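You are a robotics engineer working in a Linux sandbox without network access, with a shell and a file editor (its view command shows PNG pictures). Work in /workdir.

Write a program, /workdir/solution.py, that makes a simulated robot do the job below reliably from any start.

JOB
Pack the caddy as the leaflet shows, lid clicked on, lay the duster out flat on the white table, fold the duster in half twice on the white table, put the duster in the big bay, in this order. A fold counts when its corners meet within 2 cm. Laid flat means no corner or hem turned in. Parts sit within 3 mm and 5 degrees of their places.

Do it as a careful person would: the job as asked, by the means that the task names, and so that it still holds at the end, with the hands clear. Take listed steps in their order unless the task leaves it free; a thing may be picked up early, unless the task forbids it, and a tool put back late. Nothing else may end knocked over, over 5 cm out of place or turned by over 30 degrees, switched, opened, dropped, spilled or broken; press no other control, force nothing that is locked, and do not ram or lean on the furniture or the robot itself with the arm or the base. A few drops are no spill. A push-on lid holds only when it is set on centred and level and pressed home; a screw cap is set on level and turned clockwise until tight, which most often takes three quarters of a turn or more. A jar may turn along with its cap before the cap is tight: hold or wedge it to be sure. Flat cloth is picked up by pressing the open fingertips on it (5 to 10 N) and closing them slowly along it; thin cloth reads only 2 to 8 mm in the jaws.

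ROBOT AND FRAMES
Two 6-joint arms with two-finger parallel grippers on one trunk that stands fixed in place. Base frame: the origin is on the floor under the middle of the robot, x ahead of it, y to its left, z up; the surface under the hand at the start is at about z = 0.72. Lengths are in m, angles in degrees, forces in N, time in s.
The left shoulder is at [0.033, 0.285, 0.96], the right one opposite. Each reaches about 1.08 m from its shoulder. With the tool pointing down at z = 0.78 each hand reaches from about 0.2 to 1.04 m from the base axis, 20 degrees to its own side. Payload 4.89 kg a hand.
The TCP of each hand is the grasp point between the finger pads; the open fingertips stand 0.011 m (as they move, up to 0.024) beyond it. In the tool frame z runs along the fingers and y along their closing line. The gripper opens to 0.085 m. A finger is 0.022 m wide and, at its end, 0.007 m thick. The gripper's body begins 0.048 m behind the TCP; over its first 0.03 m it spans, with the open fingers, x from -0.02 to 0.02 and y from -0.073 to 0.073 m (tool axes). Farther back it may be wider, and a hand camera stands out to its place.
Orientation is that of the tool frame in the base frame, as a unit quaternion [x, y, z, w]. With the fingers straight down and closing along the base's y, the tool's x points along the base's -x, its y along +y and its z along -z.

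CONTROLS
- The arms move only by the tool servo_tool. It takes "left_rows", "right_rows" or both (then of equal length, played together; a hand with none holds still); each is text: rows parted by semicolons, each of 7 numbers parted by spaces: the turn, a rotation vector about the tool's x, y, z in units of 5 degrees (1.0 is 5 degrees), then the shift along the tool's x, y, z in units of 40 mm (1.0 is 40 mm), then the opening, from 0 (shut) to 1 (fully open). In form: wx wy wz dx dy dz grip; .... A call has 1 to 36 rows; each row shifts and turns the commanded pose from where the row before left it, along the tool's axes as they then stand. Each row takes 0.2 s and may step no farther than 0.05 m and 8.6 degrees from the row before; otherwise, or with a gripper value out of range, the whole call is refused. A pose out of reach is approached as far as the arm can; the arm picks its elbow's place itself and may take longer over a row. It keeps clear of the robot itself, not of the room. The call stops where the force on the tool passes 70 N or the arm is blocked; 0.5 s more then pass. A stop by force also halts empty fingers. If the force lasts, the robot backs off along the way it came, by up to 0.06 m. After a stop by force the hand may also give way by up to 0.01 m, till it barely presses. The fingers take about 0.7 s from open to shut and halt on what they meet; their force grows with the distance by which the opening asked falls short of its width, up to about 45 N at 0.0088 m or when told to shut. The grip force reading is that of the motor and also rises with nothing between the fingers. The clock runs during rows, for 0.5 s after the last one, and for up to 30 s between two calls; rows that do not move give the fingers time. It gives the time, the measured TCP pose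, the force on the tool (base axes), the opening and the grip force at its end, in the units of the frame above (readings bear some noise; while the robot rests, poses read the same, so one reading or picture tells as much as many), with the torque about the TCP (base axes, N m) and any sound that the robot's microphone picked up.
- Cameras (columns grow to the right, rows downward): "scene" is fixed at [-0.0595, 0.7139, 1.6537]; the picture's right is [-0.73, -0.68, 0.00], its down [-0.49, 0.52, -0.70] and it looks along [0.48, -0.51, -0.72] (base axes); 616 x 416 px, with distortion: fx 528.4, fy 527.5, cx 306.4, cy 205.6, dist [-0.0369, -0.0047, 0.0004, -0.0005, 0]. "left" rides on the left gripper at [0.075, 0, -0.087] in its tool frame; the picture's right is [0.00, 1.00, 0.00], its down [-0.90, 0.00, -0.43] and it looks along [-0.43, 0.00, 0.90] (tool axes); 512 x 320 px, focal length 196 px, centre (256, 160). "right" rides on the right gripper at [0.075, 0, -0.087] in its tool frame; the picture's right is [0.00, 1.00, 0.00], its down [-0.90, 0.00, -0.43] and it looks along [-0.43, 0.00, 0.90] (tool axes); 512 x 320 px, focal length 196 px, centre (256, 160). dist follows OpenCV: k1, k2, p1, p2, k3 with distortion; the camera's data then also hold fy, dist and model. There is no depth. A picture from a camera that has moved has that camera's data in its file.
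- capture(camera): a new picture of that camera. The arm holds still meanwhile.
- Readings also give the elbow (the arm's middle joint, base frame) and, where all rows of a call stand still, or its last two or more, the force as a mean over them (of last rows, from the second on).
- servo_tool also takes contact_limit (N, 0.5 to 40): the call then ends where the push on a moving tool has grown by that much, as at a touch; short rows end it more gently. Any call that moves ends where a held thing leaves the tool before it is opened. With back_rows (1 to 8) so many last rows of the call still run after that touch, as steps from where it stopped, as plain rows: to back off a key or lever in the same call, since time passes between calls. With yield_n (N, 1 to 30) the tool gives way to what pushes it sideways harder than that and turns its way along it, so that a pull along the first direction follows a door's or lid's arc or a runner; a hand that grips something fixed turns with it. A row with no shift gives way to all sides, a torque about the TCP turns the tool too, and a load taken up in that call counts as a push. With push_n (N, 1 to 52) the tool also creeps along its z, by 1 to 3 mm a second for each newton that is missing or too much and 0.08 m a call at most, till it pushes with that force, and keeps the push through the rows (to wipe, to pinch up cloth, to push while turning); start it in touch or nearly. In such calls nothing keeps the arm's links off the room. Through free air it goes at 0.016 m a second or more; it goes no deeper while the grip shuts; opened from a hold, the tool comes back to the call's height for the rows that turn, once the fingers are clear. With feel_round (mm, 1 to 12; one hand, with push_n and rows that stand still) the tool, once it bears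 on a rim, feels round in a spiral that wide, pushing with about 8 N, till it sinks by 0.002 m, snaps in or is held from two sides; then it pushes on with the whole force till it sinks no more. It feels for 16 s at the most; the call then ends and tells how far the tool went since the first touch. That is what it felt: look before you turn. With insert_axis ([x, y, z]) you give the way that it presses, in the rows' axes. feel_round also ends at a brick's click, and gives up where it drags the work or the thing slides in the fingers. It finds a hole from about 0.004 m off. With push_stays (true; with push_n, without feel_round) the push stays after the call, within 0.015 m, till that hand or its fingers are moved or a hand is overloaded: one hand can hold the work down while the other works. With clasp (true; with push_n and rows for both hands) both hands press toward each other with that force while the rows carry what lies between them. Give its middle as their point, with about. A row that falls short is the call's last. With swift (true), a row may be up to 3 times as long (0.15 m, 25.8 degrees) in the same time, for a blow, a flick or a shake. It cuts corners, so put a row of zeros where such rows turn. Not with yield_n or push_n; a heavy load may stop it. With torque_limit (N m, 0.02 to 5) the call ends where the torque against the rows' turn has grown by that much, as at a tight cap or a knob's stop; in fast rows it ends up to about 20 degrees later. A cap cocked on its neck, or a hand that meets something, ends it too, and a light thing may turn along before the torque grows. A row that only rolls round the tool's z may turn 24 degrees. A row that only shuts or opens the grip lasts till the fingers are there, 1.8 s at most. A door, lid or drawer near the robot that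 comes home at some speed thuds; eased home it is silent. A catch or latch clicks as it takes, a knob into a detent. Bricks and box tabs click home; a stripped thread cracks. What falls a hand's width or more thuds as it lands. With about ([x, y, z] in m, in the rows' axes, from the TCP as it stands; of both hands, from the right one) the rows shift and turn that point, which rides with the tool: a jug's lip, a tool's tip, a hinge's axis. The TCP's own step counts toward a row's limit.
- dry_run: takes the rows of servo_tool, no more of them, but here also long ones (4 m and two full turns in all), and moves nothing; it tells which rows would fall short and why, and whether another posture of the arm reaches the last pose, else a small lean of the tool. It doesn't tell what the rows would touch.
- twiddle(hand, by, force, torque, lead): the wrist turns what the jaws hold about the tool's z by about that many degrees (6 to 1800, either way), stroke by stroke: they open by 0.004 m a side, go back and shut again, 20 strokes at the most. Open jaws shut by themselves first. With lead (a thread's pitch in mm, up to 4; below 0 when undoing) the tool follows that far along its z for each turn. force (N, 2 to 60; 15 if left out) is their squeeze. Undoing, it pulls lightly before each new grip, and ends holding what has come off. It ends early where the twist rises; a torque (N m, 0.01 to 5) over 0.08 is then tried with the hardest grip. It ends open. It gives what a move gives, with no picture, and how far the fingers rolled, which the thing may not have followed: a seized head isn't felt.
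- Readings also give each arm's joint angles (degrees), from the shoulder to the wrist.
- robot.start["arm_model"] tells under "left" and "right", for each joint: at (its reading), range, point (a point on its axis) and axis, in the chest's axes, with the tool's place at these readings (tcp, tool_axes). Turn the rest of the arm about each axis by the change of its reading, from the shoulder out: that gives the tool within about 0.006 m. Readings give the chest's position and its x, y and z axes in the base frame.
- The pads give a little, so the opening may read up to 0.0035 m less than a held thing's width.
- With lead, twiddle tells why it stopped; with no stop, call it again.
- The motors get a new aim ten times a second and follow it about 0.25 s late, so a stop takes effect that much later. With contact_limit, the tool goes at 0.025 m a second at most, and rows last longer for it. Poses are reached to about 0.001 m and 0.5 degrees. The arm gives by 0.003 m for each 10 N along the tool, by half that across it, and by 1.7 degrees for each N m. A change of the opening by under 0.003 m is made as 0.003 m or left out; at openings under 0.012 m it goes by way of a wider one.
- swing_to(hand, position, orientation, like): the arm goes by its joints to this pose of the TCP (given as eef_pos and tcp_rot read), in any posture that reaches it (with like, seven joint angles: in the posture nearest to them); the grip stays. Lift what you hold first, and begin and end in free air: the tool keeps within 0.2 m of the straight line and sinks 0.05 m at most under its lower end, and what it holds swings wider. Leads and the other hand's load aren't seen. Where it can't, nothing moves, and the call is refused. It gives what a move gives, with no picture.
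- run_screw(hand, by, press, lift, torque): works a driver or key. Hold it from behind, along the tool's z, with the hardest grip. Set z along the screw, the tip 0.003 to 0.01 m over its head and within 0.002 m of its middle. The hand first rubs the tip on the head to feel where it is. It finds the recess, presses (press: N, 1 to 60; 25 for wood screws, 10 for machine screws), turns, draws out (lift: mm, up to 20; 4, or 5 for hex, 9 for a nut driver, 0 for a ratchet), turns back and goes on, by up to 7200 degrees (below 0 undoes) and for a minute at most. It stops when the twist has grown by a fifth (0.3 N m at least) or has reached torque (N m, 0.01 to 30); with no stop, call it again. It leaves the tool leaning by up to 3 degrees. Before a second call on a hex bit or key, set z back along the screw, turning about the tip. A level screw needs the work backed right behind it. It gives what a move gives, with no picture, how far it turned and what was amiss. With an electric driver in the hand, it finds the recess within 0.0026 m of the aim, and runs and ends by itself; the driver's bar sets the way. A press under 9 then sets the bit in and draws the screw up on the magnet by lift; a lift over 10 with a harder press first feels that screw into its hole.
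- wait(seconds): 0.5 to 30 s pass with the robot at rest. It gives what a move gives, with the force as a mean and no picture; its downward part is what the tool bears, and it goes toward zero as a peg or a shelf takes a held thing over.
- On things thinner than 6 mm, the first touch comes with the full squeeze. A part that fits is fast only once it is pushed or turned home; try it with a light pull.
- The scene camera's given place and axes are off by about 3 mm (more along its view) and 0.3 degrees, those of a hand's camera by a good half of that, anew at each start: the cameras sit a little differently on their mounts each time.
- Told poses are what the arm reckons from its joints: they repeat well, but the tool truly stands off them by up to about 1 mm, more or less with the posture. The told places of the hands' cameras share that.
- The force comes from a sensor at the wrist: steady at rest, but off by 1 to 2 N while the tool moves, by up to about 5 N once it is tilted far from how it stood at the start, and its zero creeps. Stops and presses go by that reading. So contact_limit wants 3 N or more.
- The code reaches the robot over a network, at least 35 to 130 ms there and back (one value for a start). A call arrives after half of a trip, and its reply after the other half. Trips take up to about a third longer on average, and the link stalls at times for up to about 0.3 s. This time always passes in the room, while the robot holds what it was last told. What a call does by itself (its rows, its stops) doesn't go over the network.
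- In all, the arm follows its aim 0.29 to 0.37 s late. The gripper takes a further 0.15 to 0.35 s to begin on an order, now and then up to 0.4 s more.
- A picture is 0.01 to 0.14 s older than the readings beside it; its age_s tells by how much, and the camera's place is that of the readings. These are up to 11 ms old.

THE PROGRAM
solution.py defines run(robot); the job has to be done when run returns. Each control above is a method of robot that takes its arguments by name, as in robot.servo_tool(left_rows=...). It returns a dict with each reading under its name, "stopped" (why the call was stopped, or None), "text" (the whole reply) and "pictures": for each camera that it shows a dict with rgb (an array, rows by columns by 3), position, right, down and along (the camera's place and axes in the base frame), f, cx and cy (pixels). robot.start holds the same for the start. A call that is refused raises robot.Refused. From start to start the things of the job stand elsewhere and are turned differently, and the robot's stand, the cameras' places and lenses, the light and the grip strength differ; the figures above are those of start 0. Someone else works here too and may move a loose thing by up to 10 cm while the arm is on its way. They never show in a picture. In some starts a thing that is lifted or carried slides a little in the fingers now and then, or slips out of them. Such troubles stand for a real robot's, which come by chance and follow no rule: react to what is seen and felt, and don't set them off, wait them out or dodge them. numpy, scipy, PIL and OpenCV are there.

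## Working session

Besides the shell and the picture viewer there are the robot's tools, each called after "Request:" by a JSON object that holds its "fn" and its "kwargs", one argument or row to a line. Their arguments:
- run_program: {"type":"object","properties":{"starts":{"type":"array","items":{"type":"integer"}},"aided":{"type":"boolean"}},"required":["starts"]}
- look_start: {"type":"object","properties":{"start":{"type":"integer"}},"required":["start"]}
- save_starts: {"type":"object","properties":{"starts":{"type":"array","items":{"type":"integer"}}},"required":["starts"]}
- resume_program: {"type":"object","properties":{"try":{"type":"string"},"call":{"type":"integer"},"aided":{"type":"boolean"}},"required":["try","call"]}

Start 0 reads:
clock: 0.0
left_eef_pos: [0.6511, 0.165, 1.0174]
left_tcp_rot: [0.0, 1.0, 0.0, 0.0]
left_force: [0.0, 0.0, 0.0]
left_torque: [0.0, 0.0, 0.0]
left_grip_width: 0.0852
left_gripper_force: 0.1
left_joint angles: [11.3, 20.7, 0.0, 83.9, 104.6, 90.0, 11.4]
left_elbow: [0.2061, 0.384, 1.3582]
right_eef_pos: [0.5686, -0.3095, 1.0468]
right_tcp_rot: [0.0, 1.0, 0.0, 0.0]
right_force: [0.0, 0.0, 0.0]
right_torque: [0.0, 0.0, 0.0]
right_grip_width: 0.0852
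right_gripper_force: 0.0
right_joint angles: [-2.7, 3.0, 0.0, 101.1, 104.2, 90.0, -2.7]
right_elbow: [0.0831, -0.4141, 1.384]
chest position: [0.0002, -0.0001, 0.9599]
chest axes: [[1.0, 0.0, 0.0], [0.0, 1.0, 0.0], [0.0, 0.0, 1.0]]
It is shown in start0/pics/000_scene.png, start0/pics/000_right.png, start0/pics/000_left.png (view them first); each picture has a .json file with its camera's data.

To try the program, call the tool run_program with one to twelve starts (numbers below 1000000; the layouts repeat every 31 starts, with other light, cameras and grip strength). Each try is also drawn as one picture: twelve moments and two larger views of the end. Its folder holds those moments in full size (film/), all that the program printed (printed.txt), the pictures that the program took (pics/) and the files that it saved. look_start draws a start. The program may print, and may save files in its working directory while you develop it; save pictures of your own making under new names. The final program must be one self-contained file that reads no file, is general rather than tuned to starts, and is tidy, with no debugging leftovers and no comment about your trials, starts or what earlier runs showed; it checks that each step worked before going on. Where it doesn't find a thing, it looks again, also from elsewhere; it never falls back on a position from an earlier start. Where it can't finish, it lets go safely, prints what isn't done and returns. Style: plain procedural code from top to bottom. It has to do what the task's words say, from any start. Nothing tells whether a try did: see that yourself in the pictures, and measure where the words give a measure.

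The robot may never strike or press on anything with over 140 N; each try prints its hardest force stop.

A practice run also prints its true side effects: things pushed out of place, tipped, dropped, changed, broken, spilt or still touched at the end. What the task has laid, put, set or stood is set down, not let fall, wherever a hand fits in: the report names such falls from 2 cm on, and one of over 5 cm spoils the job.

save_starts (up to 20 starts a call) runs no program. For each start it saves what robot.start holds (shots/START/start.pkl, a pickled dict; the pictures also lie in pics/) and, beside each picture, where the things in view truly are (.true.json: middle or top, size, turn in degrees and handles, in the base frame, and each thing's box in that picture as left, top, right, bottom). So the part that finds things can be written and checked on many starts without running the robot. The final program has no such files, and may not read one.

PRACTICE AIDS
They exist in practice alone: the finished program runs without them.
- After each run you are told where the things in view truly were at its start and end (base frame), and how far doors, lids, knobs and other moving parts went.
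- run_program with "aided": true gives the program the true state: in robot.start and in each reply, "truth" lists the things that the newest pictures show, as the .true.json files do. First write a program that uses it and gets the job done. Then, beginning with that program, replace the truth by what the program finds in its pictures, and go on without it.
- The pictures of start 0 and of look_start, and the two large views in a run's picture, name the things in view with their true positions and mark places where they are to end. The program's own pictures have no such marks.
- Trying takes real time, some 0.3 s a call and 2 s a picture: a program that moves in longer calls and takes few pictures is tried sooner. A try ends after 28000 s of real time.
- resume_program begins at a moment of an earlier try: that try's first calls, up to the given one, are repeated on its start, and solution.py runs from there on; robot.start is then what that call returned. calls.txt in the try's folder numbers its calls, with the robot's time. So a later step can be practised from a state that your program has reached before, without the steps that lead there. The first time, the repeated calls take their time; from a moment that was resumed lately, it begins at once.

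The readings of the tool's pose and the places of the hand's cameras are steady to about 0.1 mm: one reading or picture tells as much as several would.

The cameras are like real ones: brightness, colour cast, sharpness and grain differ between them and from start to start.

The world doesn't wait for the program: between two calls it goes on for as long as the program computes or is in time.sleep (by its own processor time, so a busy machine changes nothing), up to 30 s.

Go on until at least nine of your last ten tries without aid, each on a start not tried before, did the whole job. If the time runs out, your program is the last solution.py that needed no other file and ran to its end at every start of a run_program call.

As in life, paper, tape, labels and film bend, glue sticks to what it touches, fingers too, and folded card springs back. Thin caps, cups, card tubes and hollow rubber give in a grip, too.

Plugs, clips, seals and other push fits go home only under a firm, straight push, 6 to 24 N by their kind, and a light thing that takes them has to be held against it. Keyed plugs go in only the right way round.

```bash
cd /workdir; ls -laR . | head -50; cat start0/pics/*.json; nproc; free -g; python3 -c "import numpy, scipy, cv2, PIL; print(numpy.__version__, scipy.__version__, cv2.__version__, PIL.__version__)"; python3 --version
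```

```text
.:
total 16
drwxr-xr-x  4 agent agent 4096 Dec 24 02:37 .
drwxr-xr-x 22 root  root  4096 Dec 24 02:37 ..
drwxr-xr-x  2 agent agent 4096 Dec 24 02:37 pics
drwxr-xr-x  3 agent agent 4096 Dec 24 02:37 start0

./pics:
total 8
drwxr-xr-x 2 agent agent 4096 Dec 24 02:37 .
drwxr-xr-x 4 agent agent 4096 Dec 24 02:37 ..

./start0:
total 12
drwxr-xr-x 3 agent agent 4096 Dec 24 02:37 .
drwxr-xr-x 4 agent agent 4096 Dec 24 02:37 ..
drwxr-xr-x 2 agent agent 4096 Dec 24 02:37 pics

./start0/pics:
total 868
drwxr-xr-x 2 agent agent   4096 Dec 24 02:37 .
drwxr-xr-x 3 agent agent   4096 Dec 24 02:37 ..
-rw-r--r-- 1 agent agent    192 Jan  1  1970 000_left.json
-rw-r--r-- 1 agent agent 275511 Jan  1  1970 000_left.png
-rw-r--r-- 1 agent agent    196 Jan  1  1970 000_right.json
-rw-r--r-- 1 agent agent 211923 Jan  1  1970 000_right.png
-rw-r--r-- 1 agent agent    279 Jan  1  1970 000_scene.json
-rw-r--r-- 1 agent agent 374345 Jan  1  1970 000_scene.png
{"position": [0.5744, 0.1645, 1.104], "right": [0.0007, 1.0, 0.0003], "down": [0.9026, -0.0007, 0.4305], "along": [0.4305, -0.0, -0.9026], "f": 195.7, "cx": 256.0, "cy": 160.0, "age_s": 0.103}{"position": [0.4927, -0.3109, 1.1344], "right": [0.0011, 1.0, 0.0001], "down": [0.9026, -0.001, 0.4307], "along": [0.4307, -0.0003, -0.9026], "f": 195.7, "cx": 256.0, "cy": 160.0, "age_s": 0.092}{"position": [-0.0595, 0.7139, 1.6537], "right": [-0.7295, -0.684, 0.0], "down": [-0.4899, 0.5225, -0.6978], "along": [0.4773, -0.5091, -0.7163], "f": 528.4, "cx": 306.4, "cy": 205.6, "fy": 527.5, "dist": [-0.0369, -0.0047, 0.0004, -0.0005, 0], "model": "radial", "age_s": 0.097}2
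               total        used        free      shared  buff/cache   available
Mem:               3           0           3           0           0           3
Swap:              0           0           0
2.3.5 1.16.1 4.12.0 12.3.0
Python 3.13.15
```

View /workdir/start0/pics/000_scene.png

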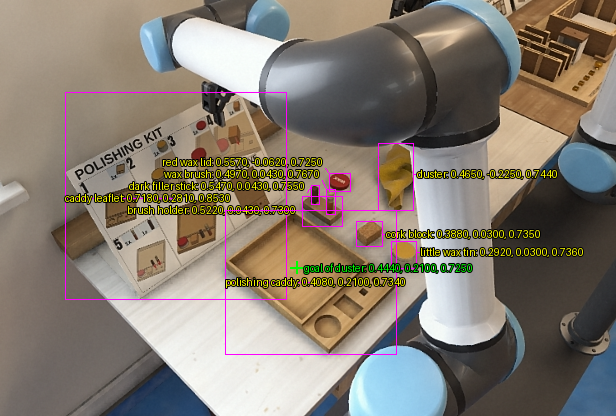

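View /workdir/start0/pics/000_right.png

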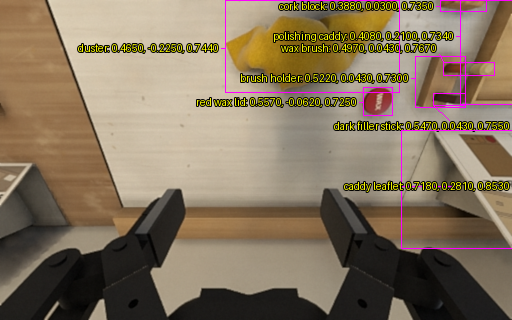

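View /workdir/start0/pics/000_left.png

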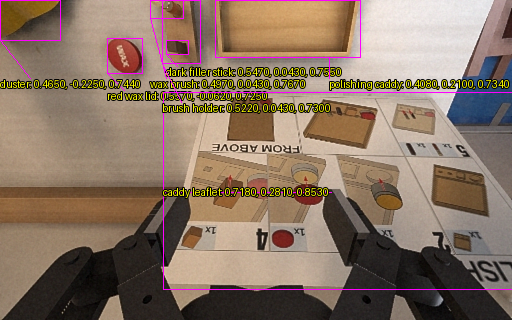

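Request:
{"fn": "save_starts", "kwargs": {
  "starts": [0,1,2,3,4,5,6,7,8,9,10,11,12,13,14,15,16,17,18,19]
}}

```text
shots/0: start.pkl, pics/000_scene.true.json, pics/000_right.true.json, pics/000_left.true.json
shots/1: start.pkl, pics/000_scene.true.json, pics/000_right.true.json, pics/000_left.true.json
shots/2: start.pkl, pics/000_scene.true.json, pics/000_right.true.json, pics/000_left.true.json
shots/3: start.pkl, pics/000_scene.true.json, pics/000_right.true.json, pics/000_left.true.json
shots/4: start.pkl, pics/000_scene.true.json, pics/000_right.true.json, pics/000_left.true.json
shots/5: start.pkl, pics/000_scene.true.json, pics/000_right.true.json, pics/000_left.true.json
shots/6: start.pkl, pics/000_scene.true.json, pics/000_right.true.json, pics/000_left.true.json
shots/7: start.pkl, pics/000_scene.true.json, pics/000_right.true.json, pics/000_left.true.json
shots/8: start.pkl, pics/000_scene.true.json, pics/000_right.true.json, pics/000_left.true.json
shots/9: start.pkl, pics/000_scene.true.json, pics/000_right.true.json, pics/000_left.true.json
shots/10: start.pkl, pics/000_scene.true.json, pics/000_right.true.json, pics/000_left.true.json
shots/11: start.pkl, pics/000_scene.true.json, pics/000_right.true.json, pics/000_left.true.json
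shots/12: start.pkl, pics/000_scene.true.json, pics/000_right.true.json, pics/000_left.true.json
shots/13: start.pkl, pics/000_scene.true.json, pics/000_right.true.json, pics/000_left.true.json
shots/14: start.pkl, pics/000_scene.true.json, pics/000_right.true.json, pics/000_left.true.json
shots/15: start.pkl, pics/000_scene.true.json, pics/000_right.true.json, pics/000_left.true.json
shots/16: start.pkl, pics/000_scene.true.json, pics/000_right.true.json, pics/000_left.true.json
shots/17: start.pkl, pics/000_scene.true.json, pics/000_right.true.json, pics/000_left.true.json
shots/18: start.pkl, pics/000_scene.true.json, pics/000_right.true.json, pics/000_left.true.json
shots/19: start.pkl, pics/000_scene.true.json, pics/000_right.true.json, pics/000_left.true.json
```

```bash
cd /workdir; ls -R shots/0; cat shots/0/pics/000_scene.true.json; echo; python3 -c "
import pickle
s=pickle.load(open('shots/0/start.pkl','rb'))
for k,v in s.items():
    if k=='pictures':
        for c,p in v.items(): print(c,{kk:(vv if kk!='rgb' else vv.shape) for kk,vv in p.items()})
    else: print(k,':',v)
"
```

```text
shots/0:
pics
start.pkl

shots/0/pics:
000_left.json
000_left.png
000_left.true.json
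000_right.json
000_right.png
000_right.true.json
000_scene.json
000_scene.png
000_scene.true.json
{"time_s": 0.0, "things": [{"name": "little wax tin", "centre": [0.292, 0.03, 0.736], "size": [0.052, 0.052, 0.033], "yaw": 120.0, "tilt": 0, "foot_top_z": [0.72, 0.753], "box": [391, 241, 416, 268]}, {"name": "cork block", "centre": [0.388, 0.03, 0.735], "size": [0.035, 0.05, 0.03], "yaw": -6.0, "tilt": 0, "foot_top_z": [0.72, 0.75], "box": [356, 221, 382, 246]}, {"name": "dark filler stick", "centre": [0.547, 0.043, 0.755], "size": [0.014, 0.014, 0.06], "yaw": -90.0, "tilt": 0, "foot_top_z": [0.725, 0.785], "box": [311, 185, 319, 204]}, {"name": "wax brush", "centre": [0.497, 0.043, 0.767], "size": [0.019, 0.019, 0.084], "yaw": -90.0, "tilt": 0, "foot_top_z": [0.725, 0.809], "box": [326, 189, 335, 214]}, {"name": "red wax lid", "centre": [0.557, -0.062, 0.725], "size": [0.054, 0.053, 0.011], "yaw": 7.0, "tilt": 0, "foot_top_z": [0.72, 0.731], "box": [329, 173, 350, 191]}, {"name": "duster", "centre": [0.465, -0.225, 0.744], "corners": [[0.454, -0.365, 0.721], [0.499, -0.342, 0.726], [0.408, -0.071, 0.735], [0.385, -0.092, 0.722]], "top_z": 0.779, "own_corners": [[0.506, -0.272, 0.721], [0.454, -0.365, 0.721], [0.537, -0.259, 0.735], [0.399, -0.083, 0.721]], "lies_open": 0.21, "box": [378, 143, 413, 210]}, {"name": "white table", "top": [0.517, -0.06, 0.72], "size": [1.19, 0.608], "yaw": -90.0}, {"name": "big bay", "top": [0.444, 0.21, 0.725], "size": [0.198, 0.216], "yaw": -90.0}, {"name": "caddy leaflet", "centre": [0.718, 0.281, 0.853], "size": [0.42, 0.193, 0.265], "yaw": -91.0, "tilt": 0, "foot_top_z": [0.72, 0.985], "box": [65, 92, 286, 299]}, {"name": "brush holder", "centre": [0.522, 0.043, 0.73], "size": [0.044, 0.09, 0.02], "yaw": -90.0, "tilt": 0, "foot_top_z": [0.72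, 0.74], "box": [302, 196, 342, 226]}, {"name": "polishing caddy", "centre": [0.408, 0.21, 0.734], "size": [0.212, 0.302, 0.028], "yaw": -90.0, "tilt": 0, "foot_top_z": [0.72, 0.748], "box": [225, 210, 396, 354]}]}
stopped : None
text : clock: 0.0
left_eef_pos: [0.6511, 0.165, 1.0174]
left_tcp_rot: [0.0, 1.0, 0.0, 0.0]
left_force: [0.0, 0.0, 0.0]
left_torque: [0.0, 0.0, 0.0]
left_grip_width: 0.0852
left_gripper_force: 0.1
left_joint angles: [11.3, 20.7, 0.0, 83.9, 104.6, 90.0, 11.4]
left_elbow: [0.2061, 0.384, 1.3582]
right_eef_pos: [0.5686, -0.3095, 1.0468]
right_tcp_rot: [0.0, 1.0, 0.0, 0.0]
right_force: [0.0, 0.0, 0.0]
right_torque: [0.0, 0.0, 0.0]
right_grip_width: 0.0852
right_gripper_force: 0.0
right_joint angles: [-2.7, 3.0, 0.0, 101.1, 104.2, 90.0, -2.7]
right_elbow: [0.0831, -0.4141, 1.384]
chest position: [0.0002, -0.0001, 0.9599]
chest axes: [[1.0, 0.0, 0.0], [0.0, 1.0, 0.0], [0.0, 0.0, 1.0]]
clock : 0.0
left_eef_pos : [0.6511, 0.165, 1.0174]
left_tcp_rot : [0.0, 1.0, 0.0, 0.0]
left_force : [0.0, 0.0, 0.0]
left_torque : [0.0, 0.0, 0.0]
left_grip_width : 0.0852
left_gripper_force : 0.1
left_joint angles : [11.3, 20.7, 0.0, 83.9, 104.6, 90.0, 11.4]
left_elbow : [0.2061, 0.384, 1.3582]
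right_eef_pos : [0.5686, -0.3095, 1.0468]
right_tcp_rot : [0.0, 1.0, 0.0, 0.0]
right_force : [0.0, 0.0, 0.0]
right_torque : [0.0, 0.0, 0.0]
right_grip_width : 0.0852
right_gripper_force : 0.0
right_joint angles : [-2.7, 3.0, 0.0, 101.1, 104.2, 90.0, -2.7]
right_elbow : [0.0831, -0.4141, 1.384]
chest position : [0.0002, -0.0001, 0.9599]
chest axes : [[1.0, 0.0, 0.0], [0.0, 1.0, 0.0], [0.0, 0.0, 1.0]]
scene {'position': array([-0.0595,  0.7139,  1.6537]), 'right': array([-0.7295, -0.684 ,  0.    ]), 'down': array([-0.4899,  0.5225, -0.6978]), 'along': array([ 0.4773, -0.5091, -0.7163]), 'f': 528.4, 'cx': 306.4, 'cy': 205.6, 'fy': 527.5, 'dist': array([-0.0369, -0.0047,  0.0004, -0.0005,  0.    ]), 'model': 'radial', 'age_s': 0.097, 'rgb': (416, 616, 3)}
right {'position': array([ 0.4927, -0.3109,  1.1344]), 'right': array([1.1e-03, 1.0e+00, 1.0e-04]), 'down': array([ 0.9026, -0.001 ,  0.4307]), 'along': array([ 4.307e-01, -3.000e-04, -9.026e-01]), 'f': 195.7, 'cx': 256.0, 'cy': 160.0, 'age_s': 0.092, 'rgb': (320, 512, 3)}
left {'position': array([0.5744, 0.1645, 1.104 ]), 'right': array([7.e-04, 1.e+00, 3.e-04]), 'down': array([ 9.026e-01, -7.000e-04,  4.305e-01]), 'along': array([ 0.4305, -0.    , -0.9026]), 'f': 195.7, 'cx': 256.0, 'cy': 160.0, 'age_s': 0.103, 'rgb': (320, 512, 3)}
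arm_model : {'left': {'at': [11.34, 20.67, 0.0, 83.87, 104.56, 90.0, 11.36], 'range': [[-170.0, 170.0], [-95.0, 112.0], [0.0, 0.0], [2.0, 164.0], [-66.0, 273.0], [-170.0, 170.0], [-175.0, 175.0]], 'point': [[0.06, 0.42, 0.0], [0.0329, 0.2847, 0.0], [0.0329, 0.2847, 0.0], [0.2057, 0.3836, 0.3976], [0.5778, 0.3091, 0.2992], [0.5528, 0.1845, 0.2992], [0.6509, 0.1649, 0.1993]], 'axis': [[0.0, 0.0, -1.0], [0.1965, 0.9805, 0.0], [0.0, 0.0, 0.0], [0.1965, 0.9805, 0.0], [-0.1965, -0.9805, 0.0], [0.9805, -0.1965, 0.0004], [-0.0003, 0.0001, 1.0]], 'slides': [False, False, False, False, False, False, False], 'tcp': [0.6509, 0.1649, 0.0572], 'tool_axes': [[-1.0, -0.0005, -0.0003], [-0.0005, 1.0, -0.0001], [0.0003, -0.0001, -1.0]]}, 'right': {'at': [-2.68, 3.02, 0.0, 101.1, 104.16, 90.01, -2.69], 'range': [[-170.0, 170.0], [-95.0, 112.0], [0.0, 0.0], [2.0, 164.0], [-66.0, 273.0], [-170.0, 170.0], [-175.0, 175.0]], 'point': [[0.06, -0.42, 0.0], [0.0665, -0.2822, 0.0], [0.0665, -0.2822, 0.0], [0.0827, -0.4141, 0.4244], [0.4624, -0.4319, 0.3287], [0.4684, -0.305, 0.3287], [0.5683, -0.3097, 0.2288]], 'axis': [[0.0, 0.0, 1.0], [0.0468, 0.9989, 0.0], [0.0, 0.0, 0.0], [0.0468, 0.9989, 0.0], [-0.0468, -0.9989, 0.0], [-0.9989, 0.0468, -0.0005], [0.0005, -0.0002, -1.0]], 'slides': [False, False, False, False, False, False, False], 'tcp': [0.5684, -0.3097, 0.0867], 'tool_axes': [[-1.0, 0.0, -0.0005], [0.0, 1.0, -0.0002], [0.0005, -0.0002, -1.0]]}}
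```

Request:
{"fn": "save_starts", "kwargs": {
  "starts": [20,21,22,23,24,25,26,27,28,29,30,31,32,33]
}}

```text
shots/20: start.pkl, pics/000_scene.true.json, pics/000_right.true.json, pics/000_left.true.json
shots/21: start.pkl, pics/000_scene.true.json, pics/000_right.true.json, pics/000_left.true.json
shots/22: start.pkl, pics/000_scene.true.json, pics/000_right.true.json, pics/000_left.true.json
shots/23: start.pkl, pics/000_scene.true.json, pics/000_right.true.json, pics/000_left.true.json
shots/24: start.pkl, pics/000_scene.true.json, pics/000_right.true.json, pics/000_left.true.json
shots/25: start.pkl, pics/000_scene.true.json, pics/000_right.true.json, pics/000_left.true.json
shots/26: start.pkl, pics/000_scene.true.json, pics/000_right.true.json, pics/000_left.true.json
shots/27: start.pkl, pics/000_scene.true.json, pics/000_right.true.json, pics/000_left.true.json
shots/28: start.pkl, pics/000_scene.true.json, pics/000_right.true.json, pics/000_left.true.json
shots/29: start.pkl, pics/000_scene.true.json, pics/000_right.true.json, pics/000_left.true.json
shots/30: start.pkl, pics/000_scene.true.json, pics/000_right.true.json, pics/000_left.true.json
shots/31: start.pkl, pics/000_scene.true.json, pics/000_right.true.json, pics/000_left.true.json
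shots/32: start.pkl, pics/000_scene.true.json, pics/000_right.true.json, pics/000_left.true.json
shots/33: start.pkl, pics/000_scene.true.json, pics/000_right.true.json, pics/000_left.true.json
```

```bash
cd /workdir; mkdir -p dev view; cat > dev/mont.py <<'E'
import sys, cv2, numpy as np
def mont(files, out, cols=3, scale=1.0, label=True):
    ims=[]
    for f in files:
        im=cv2.imread(f) if isinstance(f,str) else f
        if scale!=1: im=cv2.resize(im,None,fx=scale,fy=scale,interpolation=cv2.INTER_CUBIC if scale>1 else cv2.INTER_AREA)
        im=im.copy()
        if label and isinstance(f,str): cv2.putText(im,'/'.join(f.split('/')[-3:]).replace('/pics','')[-34:],(3,14),0,0.5,(0,255,0),1)
        ims.append(im)
    h=max(i.shape[0] for i in ims); w=max(i.shape[1] for i in ims)
    rows=(len(ims)+cols-1)//cols
    M=np.zeros((rows*h,cols*w,3),np.uint8)
    for k,i in enumerate(ims):
        M[k//cols*h:k//cols*h+i.shape[0],k%cols*w:k%cols*w+i.shape[1]]=i
    cv2.imwrite(out,M)
if __name__=='__main__':
    mont(sys.argv[4:],sys.argv[1],int(sys.argv[2]),float(sys.argv[3]))
E
python3 dev/mont.py view/a.png 3 1 shots/{0,1,2,3,4,5,6,7,8}/pics/000_scene.png
```

```text
(no output)
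```

View /workdir/view/a.png

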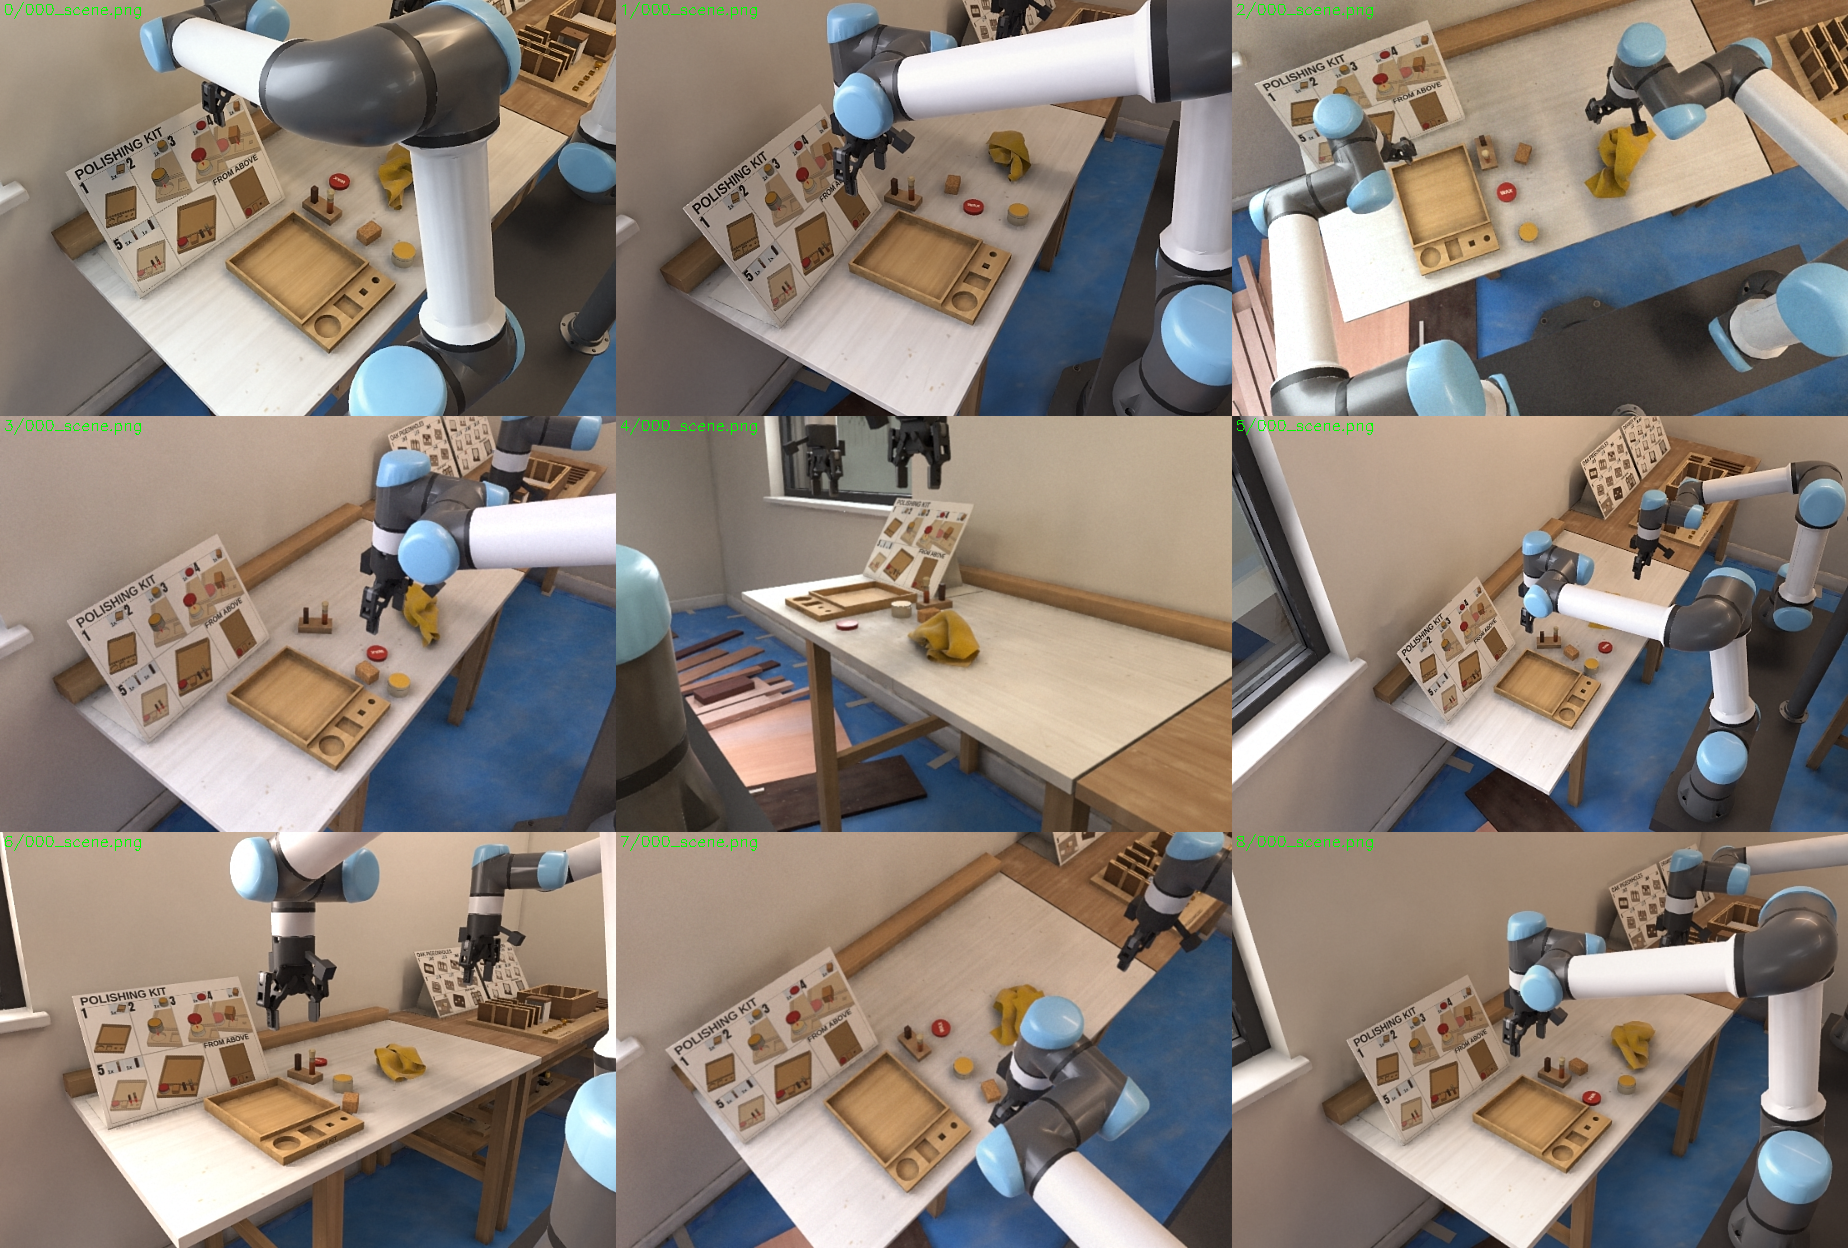

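```bash
cd /workdir; cat > dev/tab.py <<'E'
import json,pickle,numpy as np
T={}
for s in range(34):
    d={}
    for c in ['scene','left','right']:
        for t in json.load(open(f'shots/{s}/pics/000_{c}.true.json'))['things']: d[t['name']]=t
    T[s]=d
names=sorted({n for d in T.values() for n in d})
print(names)
def f(t):
    if t is None: return '-'
    p=t.get('centre',t.get('top'))
    return '%.3f,%.3f/%s'%(p[0],p[1],('%d'%t['yaw']) if 'yaw' in t else t.get('lies_open'))
print('s table caddy leaflet tin cork lid holder duster')
for s in T:
    d=T[s]
    print(s,' '.join(f(d.get(n)) for n in ['white table','polishing caddy','caddy leaflet','little wax tin','cork block','red wax lid','brush holder','duster']), d['white table']['top'][2])
for n in names:
    print(n,{tuple(d[n].get('size',[])) for d in T.values() if n in d})
E
python3 dev/tab.py
```

```text
['big bay', 'brush holder', 'caddy leaflet', 'cork block', 'dark filler stick', 'duster', 'little wax tin', 'polishing caddy', 'red wax lid', 'wax brush', 'white table']
s table caddy leaflet tin cork lid holder duster
0 0.517,-0.060/-90 0.408,0.210/-90 0.718,0.281/-91 0.292,0.030/120 0.388,0.030/-6 0.557,-0.062/7 0.522,0.043/-90 0.465,-0.225/0.21 0.72
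1 0.667,-0.010/-90 0.558,0.260/-90 0.848,0.356/-86 0.442,0.018/42 0.640,-0.016/15 0.556,0.032/-164 0.729,0.096/-88 0.570,-0.231/0.17 0.72
2 0.667,-0.010/-90 0.558,0.260/-90 0.868,0.345/-87 0.422,0.070/-107 0.630,0.014/-127 0.546,0.090/-95 0.667,0.107/-95 0.549,-0.238/0.21 0.72
3 0.817,0.140/-90 0.708,0.410/-90 - 0.571,0.244/-88 0.653,0.251/77 0.675,0.168/48 0.864,0.178/-56 0.675,-0.049/0.18 0.72
4 0.817,0.090/-90 0.708,0.360/-90 - 0.748,0.176/82 0.771,0.092/-96 0.591,0.178/36 0.857,0.176/-95 0.667,-0.084/0.15 0.72
5 0.767,-0.010/-90 0.658,0.260/-90 0.960,0.347/-89 0.570,0.104/-103 0.665,0.080/73 0.573,-0.015/78 0.762,0.074/-57 0.653,-0.205/0.19 0.72
6 0.817,0.040/-90 0.708,0.310/-90 0.993,0.407/-91 0.734,0.093/93 0.645,0.155/-141 0.918,0.012/179 0.854,0.117/-80 0.748,-0.140/0.18 0.72
7 0.867,0.040/-90 0.758,0.310/-90 - 0.734,0.097/61 0.642,0.094/65 0.865,0.046/-33 - 0.757,-0.152/0.19 0.72
8 0.767,0.090/-90 0.658,0.360/-90 0.980,0.427/-90 0.549,0.104/88 0.708,0.112/80 0.604,0.201/96 0.741,0.188/-89 0.643,-0.107/0.21 0.72
9 0.667,-0.010/-90 0.558,0.260/-90 0.873,0.328/-89 0.486,0.102/-165 0.570,0.108/-82 0.455,-0.005/49 0.700,0.102/-72 0.515,-0.210/0.23 0.72
10 0.667,-0.010/-90 0.558,0.260/-90 0.875,0.353/-90 0.538,0.064/-59 0.798,-0.035/148 0.415,0.019/-107 0.719,0.090/-89 0.569,-0.205/0.18 0.72
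11 0.667,-0.010/-90 0.558,0.260/-90 0.869,0.326/-90 0.617,0.007/13 0.817,0.010/74 0.447,0.075/95 0.704,0.110/-82 0.593,-0.191/0.19 0.72
12 0.767,0.140/-90 0.658,0.410/-90 - 0.555,0.245/140 0.581,0.162/16 0.640,0.249/-9 - 0.750,-0.007/0.16 0.72
13 0.617,-0.060/-90 0.508,0.210/-90 0.804,0.307/-91 0.407,-0.058/60 0.551,0.048/82 0.590,-0.051/153 0.648,0.041/-82 0.461,-0.231/0.24 0.72
14 0.717,-0.060/-90 0.608,0.210/-90 0.913,0.255/-92 0.694,-0.043/-42 0.544,-0.032/42 0.842,-0.044/-130 0.675,0.058/-82 0.570,-0.211/0.15 0.72
15 0.717,-0.010/-90 0.608,0.260/-90 0.911,0.268/-91 0.456,0.005/-135 0.628,0.057/-75 0.768,-0.014/24 0.731,0.111/-87 0.601,-0.214/0.17 0.72
16 0.817,-0.010/-90 0.708,0.260/-90 1.015,0.345/-88 0.578,0.037/-177 0.708,0.020/-122 0.661,0.105/-94 - 0.719,-0.206/0.18 0.72
17 0.817,0.040/-90 0.708,0.310/-90 1.022,0.395/-91 0.616,0.100/-20 0.980,0.083/51 0.798,0.045/13 0.749,0.162/-87 0.730,-0.175/0.16 0.72
18 0.767,-0.010/-90 0.658,0.260/-90 0.927,0.359/-90 0.769,-0.009/12 0.633,0.043/-10 0.540,0.081/111 0.754,0.103/-105 0.730,-0.173/0.2 0.72
19 0.867,0.040/-90 0.758,0.310/-90 - 0.623,0.124/171 0.896,0.040/-17 0.731,0.062/-29 0.881,0.145/-92 0.850,-0.116/0.23 0.72
20 0.817,0.090/-90 0.708,0.360/-90 - 0.588,0.177/71 0.943,0.198/-178 0.878,0.097/140 0.771,0.187/-120 0.671,-0.041/0.2 0.72
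21 0.817,0.040/-90 0.708,0.310/-90 - 0.639,0.104/165 0.875,0.033/48 0.554,0.128/132 0.771,0.126/-88 0.757,-0.157/0.18 0.72
22 0.767,0.090/-90 0.658,0.360/-90 0.964,0.353/-89 0.550,0.096/-23 0.642,0.126/8 0.532,0.192/11 0.776,0.138/-116 0.747,-0.067/0.2 0.72
23 0.817,0.040/-90 0.708,0.310/-90 - 0.601,0.055/178 0.841,0.059/-152 0.759,0.064/84 - 0.740,-0.192/0.17 0.72
24 0.817,-0.060/-90 0.708,0.210/-90 - 0.568,0.054/-95 0.707,0.043/-112 0.578,-0.020/2 0.817,-0.019/-61 0.710,-0.283/0.17 0.72
25 0.667,0.090/-90 0.558,0.360/-90 0.869,0.422/-90 0.516,0.160/73 0.437,0.172/-123 0.410,0.036/-102 0.726,0.157/-83 0.605,-0.066/0.2 0.72
26 0.667,-0.010/-90 0.558,0.260/-90 0.869,0.280/-90 0.505,0.002/-35 0.582,0.083/101 0.609,0.006/73 0.696,0.091/-89 0.611,-0.233/0.21 0.72
27 0.717,-0.060/-90 0.608,0.210/-90 0.891,0.300/-95 0.472,-0.015/-77 0.702,-0.053/-55 0.561,-0.009/15 0.699,0.057/-98 0.644,-0.256/0.18 0.72
28 0.767,0.140/-90 0.658,0.410/-90 0.978,0.500/-90 0.570,0.198/-84 0.785,0.156/65 0.869,0.102/62 0.691,0.199/-83 0.647,-0.052/0.16 0.72
29 0.667,-0.010/-90 0.558,0.260/-90 0.868,0.336/-88 0.420,0.000/-57 0.573,0.092/103 0.481,0.100/-28 0.690,0.017/-64 0.609,-0.211/0.19 0.72
30 0.817,-0.010/-90 0.708,0.260/-90 - 0.621,0.079/86 0.915,-0.041/-39 0.701,0.083/-85 - 0.786,-0.153/0.17 0.72
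31 0.517,-0.060/-90 0.408,0.210/-90 0.718,0.280/-92 0.292,0.030/120 0.388,0.030/-6 0.557,-0.063/7 0.522,0.043/-90 0.465,-0.226/0.21 0.72
32 0.667,-0.010/-90 0.558,0.260/-90 0.848,0.356/-86 0.442,0.018/42 0.640,-0.016/15 0.556,0.032/-164 0.729,0.096/-88 0.570,-0.231/0.17 0.72
33 0.667,-0.010/-90 0.558,0.260/-90 0.868,0.345/-87 0.422,0.070/-107 0.630,0.014/-127 0.546,0.090/-95 0.667,0.107/-95 0.549,-0.238/0.21 0.72
big bay {(0.198, 0.216)}
brush holder {(0.044, 0.09, 0.02)}
caddy leaflet {(0.42, 0.193, 0.265)}
cork block {(0.035, 0.05, 0.03)}
dark filler stick {(0.014, 0.014, 0.06)}
duster {()}
little wax tin {(0.052, 0.052, 0.033)}
polishing caddy {(0.212, 0.302, 0.028)}
red wax lid {(0.054, 0.053, 0.011)}
wax brush {(0.019, 0.019, 0.084)}
white table {(1.19, 0.608)}
```

```bash
cd /workdir; cat > dev/lib0.py <<'E'
import numpy as np, cv2, math, time, pickle
from scipy.spatial.transform import Rotation as Rot

ST = {}
def note(r):
    ST['r'] = r
    return r
def pose(h):
    r = ST['r']
    return np.array(r[h+'_eef_pos'],float), Rot.from_quat(r[h+'_tcp_rot']).as_matrix()
def down(yaw=0.0, tilt=0.0):
    return Rot.from_euler('z',yaw,degrees=True).as_matrix() @ Rot.from_euler('y',-tilt,degrees=True).as_matrix() @ np.diag([-1.,1,-1])
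def rows_for(p,R,path):
    out=[]
    for q,S,g in path:
        w=Rot.from_matrix(R.T@S).as_rotvec(degrees=True)/5
        d=R.T@(q-p)/0.04
        out.append(' '.join('%.5f'%v for v in (*w,*d,g)))
        p,R=q,S
    return out
def steps(p,R,q,S,step=0.04,turn=8):
    w=Rot.from_matrix(R.T@S).as_rotvec(degrees=True)
    return max(1,int(math.ceil(max(np.linalg.norm(q-p)/step,np.linalg.norm(w)/turn))))
def line(p,R,q,S,g,n):
    w=Rot.from_matrix(R.T@S).as_rotvec()
    return [(p+(q-p)*k/n,R@Rot.from_rotvec(w*k/n).as_matrix(),g) for k in range(1,n+1)]
G={'left':1.0,'right':1.0}
def move(robot,h,q=None,S=None,g=None,step=0.04,turn=8,**kw):
    p,R=pose(h)
    q=p if q is None else np.array(q,float); S=R if S is None else S
    if g is not None: G[h]=g
    rows=rows_for(p,R,line(p,R,q,S,G[h],steps(p,R,q,S,step,turn)))
    for i in range(0,len(rows),36):
        r=note(robot.servo_tool(**{h+'_rows':';'.join(rows[i:i+36])},**kw))
        if r['stopped']: print('STOP',r['stopped']); break
    return r
def cam_at(h,c,R):
    return np.array(c)-R@np.array([0.075,0,-0.087])
def truth(r):
    return {t['name']:t for t in r['truth']}
E
cat dev/lib0.py - > solution.py <<'E'
def run(robot):
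    note(robot.start)
    T=truth(robot.start)
    print(T.keys())
    L=np.array(T['caddy leaflet']['centre']); C=np.array(T['polishing caddy']['centre'])
    t=time.time()
    move(robot,'left',[0.45,0.25,1.05])
    r=ST['r']; print(r['text']); print(r.keys(), r['pictures'].keys()); print(time.time()-t)
    R=down(0,25)
    for dy in (0.11,0,-0.11):
        r=move(robot,'left',cam_at('left',L+[-0.22,dy,0.12],R),R)
        print(r['left_eef_pos'],cam_at('left',L+[-0.22,dy,0.12],R))
        r=note(robot.capture(camera='left'))
        r=move(robot,'left',cam_at('left',L+[-0.22,dy,0.02],R),R)
        r=note(robot.capture(camera='left'))
    print(r['text']); print(r.keys())
    R=down(0,0)
    move(robot,'left',[0.4,0.2,0.95],R)
    move(robot,'left',cam_at('left',C+[-0.05,0,0.27],R),R); note(robot.capture(camera='left'))
    move(robot,'left',cam_at('left',C+[-0.14,0,0.15],R),R); note(robot.capture(camera='left'))
    move(robot,'left',cam_at('left',C+[-0.14,0,0.27],R),R)
    for n in ['little wax tin','cork block','brush holder','red wax lid']:
        c=np.array(T[n]['centre'])
        move(robot,'left',cam_at('left',c+[-0.06,0,0.22],R),R)
        move(robot,'left',cam_at('left',c+[-0.06,0,0.15+(0.05 if 'hold' in n else 0)],R),R); note(robot.capture(camera='left'))
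        move(robot,'left',cam_at('left',c+[-0.06,0,0.22],R),R)
    move(robot,'left',[0.4,0.4,1.0],R)
    c=np.array(T['duster']['centre'])
    move(robot,'right',cam_at('left',c+[-0.02,0,0.25],R),R); note(robot.capture(camera='right'))
    note(robot.capture(camera='scene'))
    print(time.time()-t)
E
```

```text
(no output)
```

Request:
{"fn": "run_program", "kwargs": {
  "starts": [0],
  "aided": true
}}

```text
start 0: the program crashed; ended at 4 s after 3 calls; force stops 0; side effects: none; picture: runs/003_start0/film.png
truly, at the start (base frame, m): little wax tin middle [0.292, 0.03, 0.736], turned 120.0 degrees; cork block middle [0.388, 0.03, 0.735], turned -6.0 degrees; dark filler stick middle [0.547, 0.043, 0.755], turned -90.0 degrees; wax brush middle [0.497, 0.043, 0.767], turned -90.0 degrees; red wax lid middle [0.557, -0.062, 0.725], turned 7.0 degrees; duster middle [0.465, -0.225, 0.744], its own corners [[0.506, -0.272, 0.721], [0.454, -0.365, 0.721], [0.537, -0.259, 0.735], [0.399, -0.083, 0.721]], 21% lying open; white table top [0.517, -0.06, 0.72], turned -90.0 degrees; big bay top [0.444, 0.21, 0.725], turned -90.0 degrees; caddy leaflet middle [0.718, 0.281, 0.853], turned -91.0 degrees; brush holder middle [0.522, 0.043, 0.73], turned -90.0 degrees; polishing caddy middle [0.408, 0.21, 0.734], turned -90.0 degrees
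truly, at the end (base frame, m): little wax tin middle [0.292, 0.03, 0.736], turned 120.0 degrees; cork block middle [0.388, 0.03, 0.735], turned -6.0 degrees; dark filler stick middle [0.547, 0.043, 0.755], turned -90.0 degrees; wax brush middle [0.497, 0.043, 0.767], turned -90.0 degrees; red wax lid middle [0.557, -0.062, 0.725], turned 7.0 degrees; duster middle [0.465, -0.225, 0.744], its own corners [[0.506, -0.272, 0.721], [0.454, -0.365, 0.721], [0.537, -0.259, 0.735], [0.399, -0.083, 0.721]], 21% lying open; white table top [0.517, -0.06, 0.72], turned -90.0 degrees; big bay top [0.444, 0.21, 0.725], turned -90.0 degrees; caddy leaflet middle [0.718, 0.281, 0.853], turned -91.0 degrees; polishing caddy middle [0.408, 0.21, 0.734], turned -90.0 degrees; brush holder middle [0.522, 0.043, 0.73], turned -90.0 degrees
dict_keys(['little wax tin', 'cork block', 'dark filler stick', 'wax brush', 'red wax lid', 'duster', 'white table', 'big bay', 'caddy leaflet', 'brush holder', 'polishing caddy'])
clock: 1.9
left_eef_pos: [0.449, 0.2501, 1.0492]
left_tcp_rot: [0.0, 1.0, -0.001, 0.002]
left_force: [0.3, -0.1, -0.1]
left_torque: [0.01, 0.06, 0.01]
left_grip_width: 0.0852
left_gripper_force: 0.1
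left_joint angles: [5.1, -10.9, 0.0, 113.6, 102.9, 89.9, 5.2]
left_elbow: [-0.02, 0.42, 1.3771]
right_eef_pos: [0.5686, -0.3095, 1.0467]
right_tcp_rot: [0.0, 1.0, 0.0, 0.0]
right_force: [-0.1, 0.1, -0.5]
right_torque: [-0.01, -0.02, 0.02]
right_grip_width: 0.0852
right_gripper_force: 0.1
right_joint angles: [-2.7, 3.0, 0.0, 101.1, 104.1, 90.0, -2.7]
right_elbow: [0.0831, -0.4141, 1.384]
left joints allow a turn about the tool's z of: [180.0, -170.0]
chest position: [0.0001, -0.0001, 0.9599]
chest axes: [[1.0, 0.0001, 0.0001], [-0.0001, 1.0, 0.0], [-0.0001, 0.0, 1.0]]
dict_keys(['stopped', 'text', 'clock', 'left_eef_pos', 'left_tcp_rot', 'left_force', 'left_torque', 'left_grip_width', 'left_gripper_force', 'left_joint angles', 'left_elbow', 'right_eef_pos', 'right_tcp_rot', 'right_force', 'right_torque', 'right_grip_width', 'right_gripper_force', 'right_joint angles', 'right_elbow', "left joints allow a turn about the tool's z of", 'chest position', 'chest axes', 'truth', 'pictures']) dict_keys([])
1.0001370906829834
[0.6033, 0.3915, 0.926] [0.60274087 0.391      0.92584759]
Traceback (most recent call last):
  File "solution.py", line 54, in run
    r=move(robot,'left',cam_at('left',L+[-0.22,dy,0.02],R),R)
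  File "solution.py", line 29, in move
    p,R=pose(h)
        ~~~~^^^
  File "solution.py", line 10, in pose
    return np.array(r[h+'_eef_pos'],float), Rot.from_quat(r[h+'_tcp_rot']).as_matrix()
                    ~^^^^^^^^^^^^^^
KeyError: 'left_eef_pos'
```

```bash
cd /workdir; python3 - <<'E'
for f in ['dev/lib0.py','solution.py']:
    s=open(f).read()
    s=s.replace("    ST['r'] = r\n","    ST.setdefault('r',{}).update(r)\n")
    open(f,'w').write(s)
E
```

```text
(no output)
```

Request:
{"fn": "run_program", "kwargs": {
  "starts": [0],
  "aided": true
}}

```text
start 0: the program ran to its end; ended at 38 s after 39 calls; force stops 0; side effects: none; picture: runs/004_start0/film.png
truly, at the start (base frame, m): little wax tin middle [0.292, 0.03, 0.736], turned 120.0 degrees; cork block middle [0.388, 0.03, 0.735], turned -6.0 degrees; dark filler stick middle [0.547, 0.043, 0.755], turned -90.0 degrees; wax brush middle [0.497, 0.043, 0.767], turned -90.0 degrees; red wax lid middle [0.557, -0.062, 0.725], turned 7.0 degrees; duster middle [0.465, -0.225, 0.744], its own corners [[0.506, -0.272, 0.721], [0.454, -0.365, 0.721], [0.537, -0.259, 0.735], [0.399, -0.083, 0.721]], 21% lying open; white table top [0.517, -0.06, 0.72], turned -90.0 degrees; big bay top [0.444, 0.21, 0.725], turned -90.0 degrees; caddy leaflet middle [0.718, 0.281, 0.853], turned -91.0 degrees; brush holder middle [0.522, 0.043, 0.73], turned -90.0 degrees; polishing caddy middle [0.408, 0.21, 0.734], turned -90.0 degrees
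truly, at the end (base frame, m): cork block middle [0.388, 0.03, 0.735], turned -6.0 degrees; dark filler stick middle [0.547, 0.043, 0.755], turned -90.0 degrees; wax brush middle [0.497, 0.043, 0.767], turned -90.0 degrees; red wax lid middle [0.557, -0.062, 0.725], turned 7.0 degrees; duster middle [0.465, -0.225, 0.744], its own corners [[0.506, -0.272, 0.721], [0.454, -0.365, 0.721], [0.537, -0.259, 0.735], [0.399, -0.083, 0.721]], 21% lying open; white table top [0.517, -0.06, 0.72], turned -90.0 degrees; big bay top [0.444, 0.21, 0.725], turned -90.0 degrees; brush holder middle [0.522, 0.043, 0.73], turned -90.0 degrees; polishing caddy middle [0.408, 0.21, 0.734], turned -90.0 degrees; caddy leaflet middle [0.718, 0.281, 0.853], turned -91.0 degrees
dict_keys(['little wax tin', 'cork block', 'dark filler stick', 'wax brush', 'red wax lid', 'duster', 'white table', 'big bay', 'caddy leaflet', 'brush holder', 'polishing caddy'])
clock: 1.9
left_eef_pos: [0.4493, 0.2501, 1.0488]
left_tcp_rot: [0.0, 1.0, -0.001, 0.002]
left_force: [0.4, -0.1, -0.1]
left_torque: [0.02, 0.07, 0.01]
left_grip_width: 0.0852
left_gripper_force: 0.1
left_joint angles: [5.1, -10.8, 0.0, 113.6, 103.0, 89.9, 5.1]
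left_elbow: [-0.02, 0.42, 1.3771]
right_eef_pos: [0.5686, -0.3095, 1.0467]
right_tcp_rot: [0.0, 1.0, 0.0, 0.0]
right_force: [-0.1, 0.2, -0.5]
right_torque: [-0.03, -0.03, 0.01]
right_grip_width: 0.0852
right_gripper_force: 0.1
right_joint angles: [-2.7, 3.0, 0.0, 101.1, 104.1, 90.0, -2.7]
right_elbow: [0.0831, -0.4141, 1.384]
left joints allow a turn about the tool's z of: [180.0, -170.0]
chest position: [0.0001, -0.0001, 0.9599]
chest axes: [[1.0, 0.0001, 0.0001], [-0.0001, 1.0, 0.0], [-0.0001, 0.0, 1.0]]
dict_keys(['stopped', 'text', 'clock', 'left_eef_pos', 'left_tcp_rot', 'left_force', 'left_torque', 'left_grip_width', 'left_gripper_force', 'left_joint angles', 'left_elbow', 'right_eef_pos', 'right_tcp_rot', 'right_force', 'right_torque', 'right_grip_width', 'right_gripper_force', 'right_joint angles', 'right_elbow', 'chest position', 'chest axes', 'truth', 'pictures', 'arm_model', "left joints allow a turn about the tool's z of"]) dict_keys([])
1.1096906661987305
[0.6025, 0.3916, 0.927] [0.60274087 0.391      0.92584759]
[0.6032, 0.2808, 0.9261] [0.60274087 0.281      0.92584759]
[0.6023, 0.1709, 0.9255] [0.60274087 0.171      0.92584759]
taken
dict_keys(['stopped', 'text', 'taken', 'truth', 'pictures'])
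26.990314245224
```

```bash
cd /workdir; ls -R runs/ | tail -70
```

```text
10_4s.png
11_4s.png

runs/003_start0/pics:
000_left.json
000_left.png
000_right.json
000_right.png
000_scene.json
000_scene.png
003_left.json
003_left.png

runs/004_start0:
calls.txt
film
film.png
pics
printed.txt
solution.py

runs/004_start0/film:
00_0s.png
01_5s.png
02_5s.png
03_11s.png
04_18s.png
05_23s.png
06_23s.png
07_29s.png
08_36s.png
09_38s.png
10_38s.png
11_38s.png

runs/004_start0/pics:
000_left.json
000_left.png
000_right.json
000_right.png
000_scene.json
000_scene.png
003_left.json
003_left.png
006_left.json
006_left.png
008_left.json
008_left.png
010_left.json
010_left.png
012_left.json
012_left.png
015_left.json
015_left.png
018_left.json
018_left.png
020_left.json
020_left.png
025_left.json
025_left.png
030_left.json
030_left.png
034_left.json
034_left.png
039_left.json
039_left.png
044_right.json
044_right.png
045_scene.json
045_scene.png
```

```bash
cd /workdir; cat runs/004_start0/calls.txt | cut -c1-150 | head -8; python3 dev/mont.py view/a.png 2 1.8 runs/004_start0/pics/{003,008,012,006,010,015}_left.png
```

```text
1 1.9 s servo_tool
2 4.0 s servo_tool
3 4.1 s capture
4 5.4 s servo_tool
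5 5.5 s capture
6 7.0 s servo_tool
7 7.1 s capture
8 8.5 s servo_tool
```

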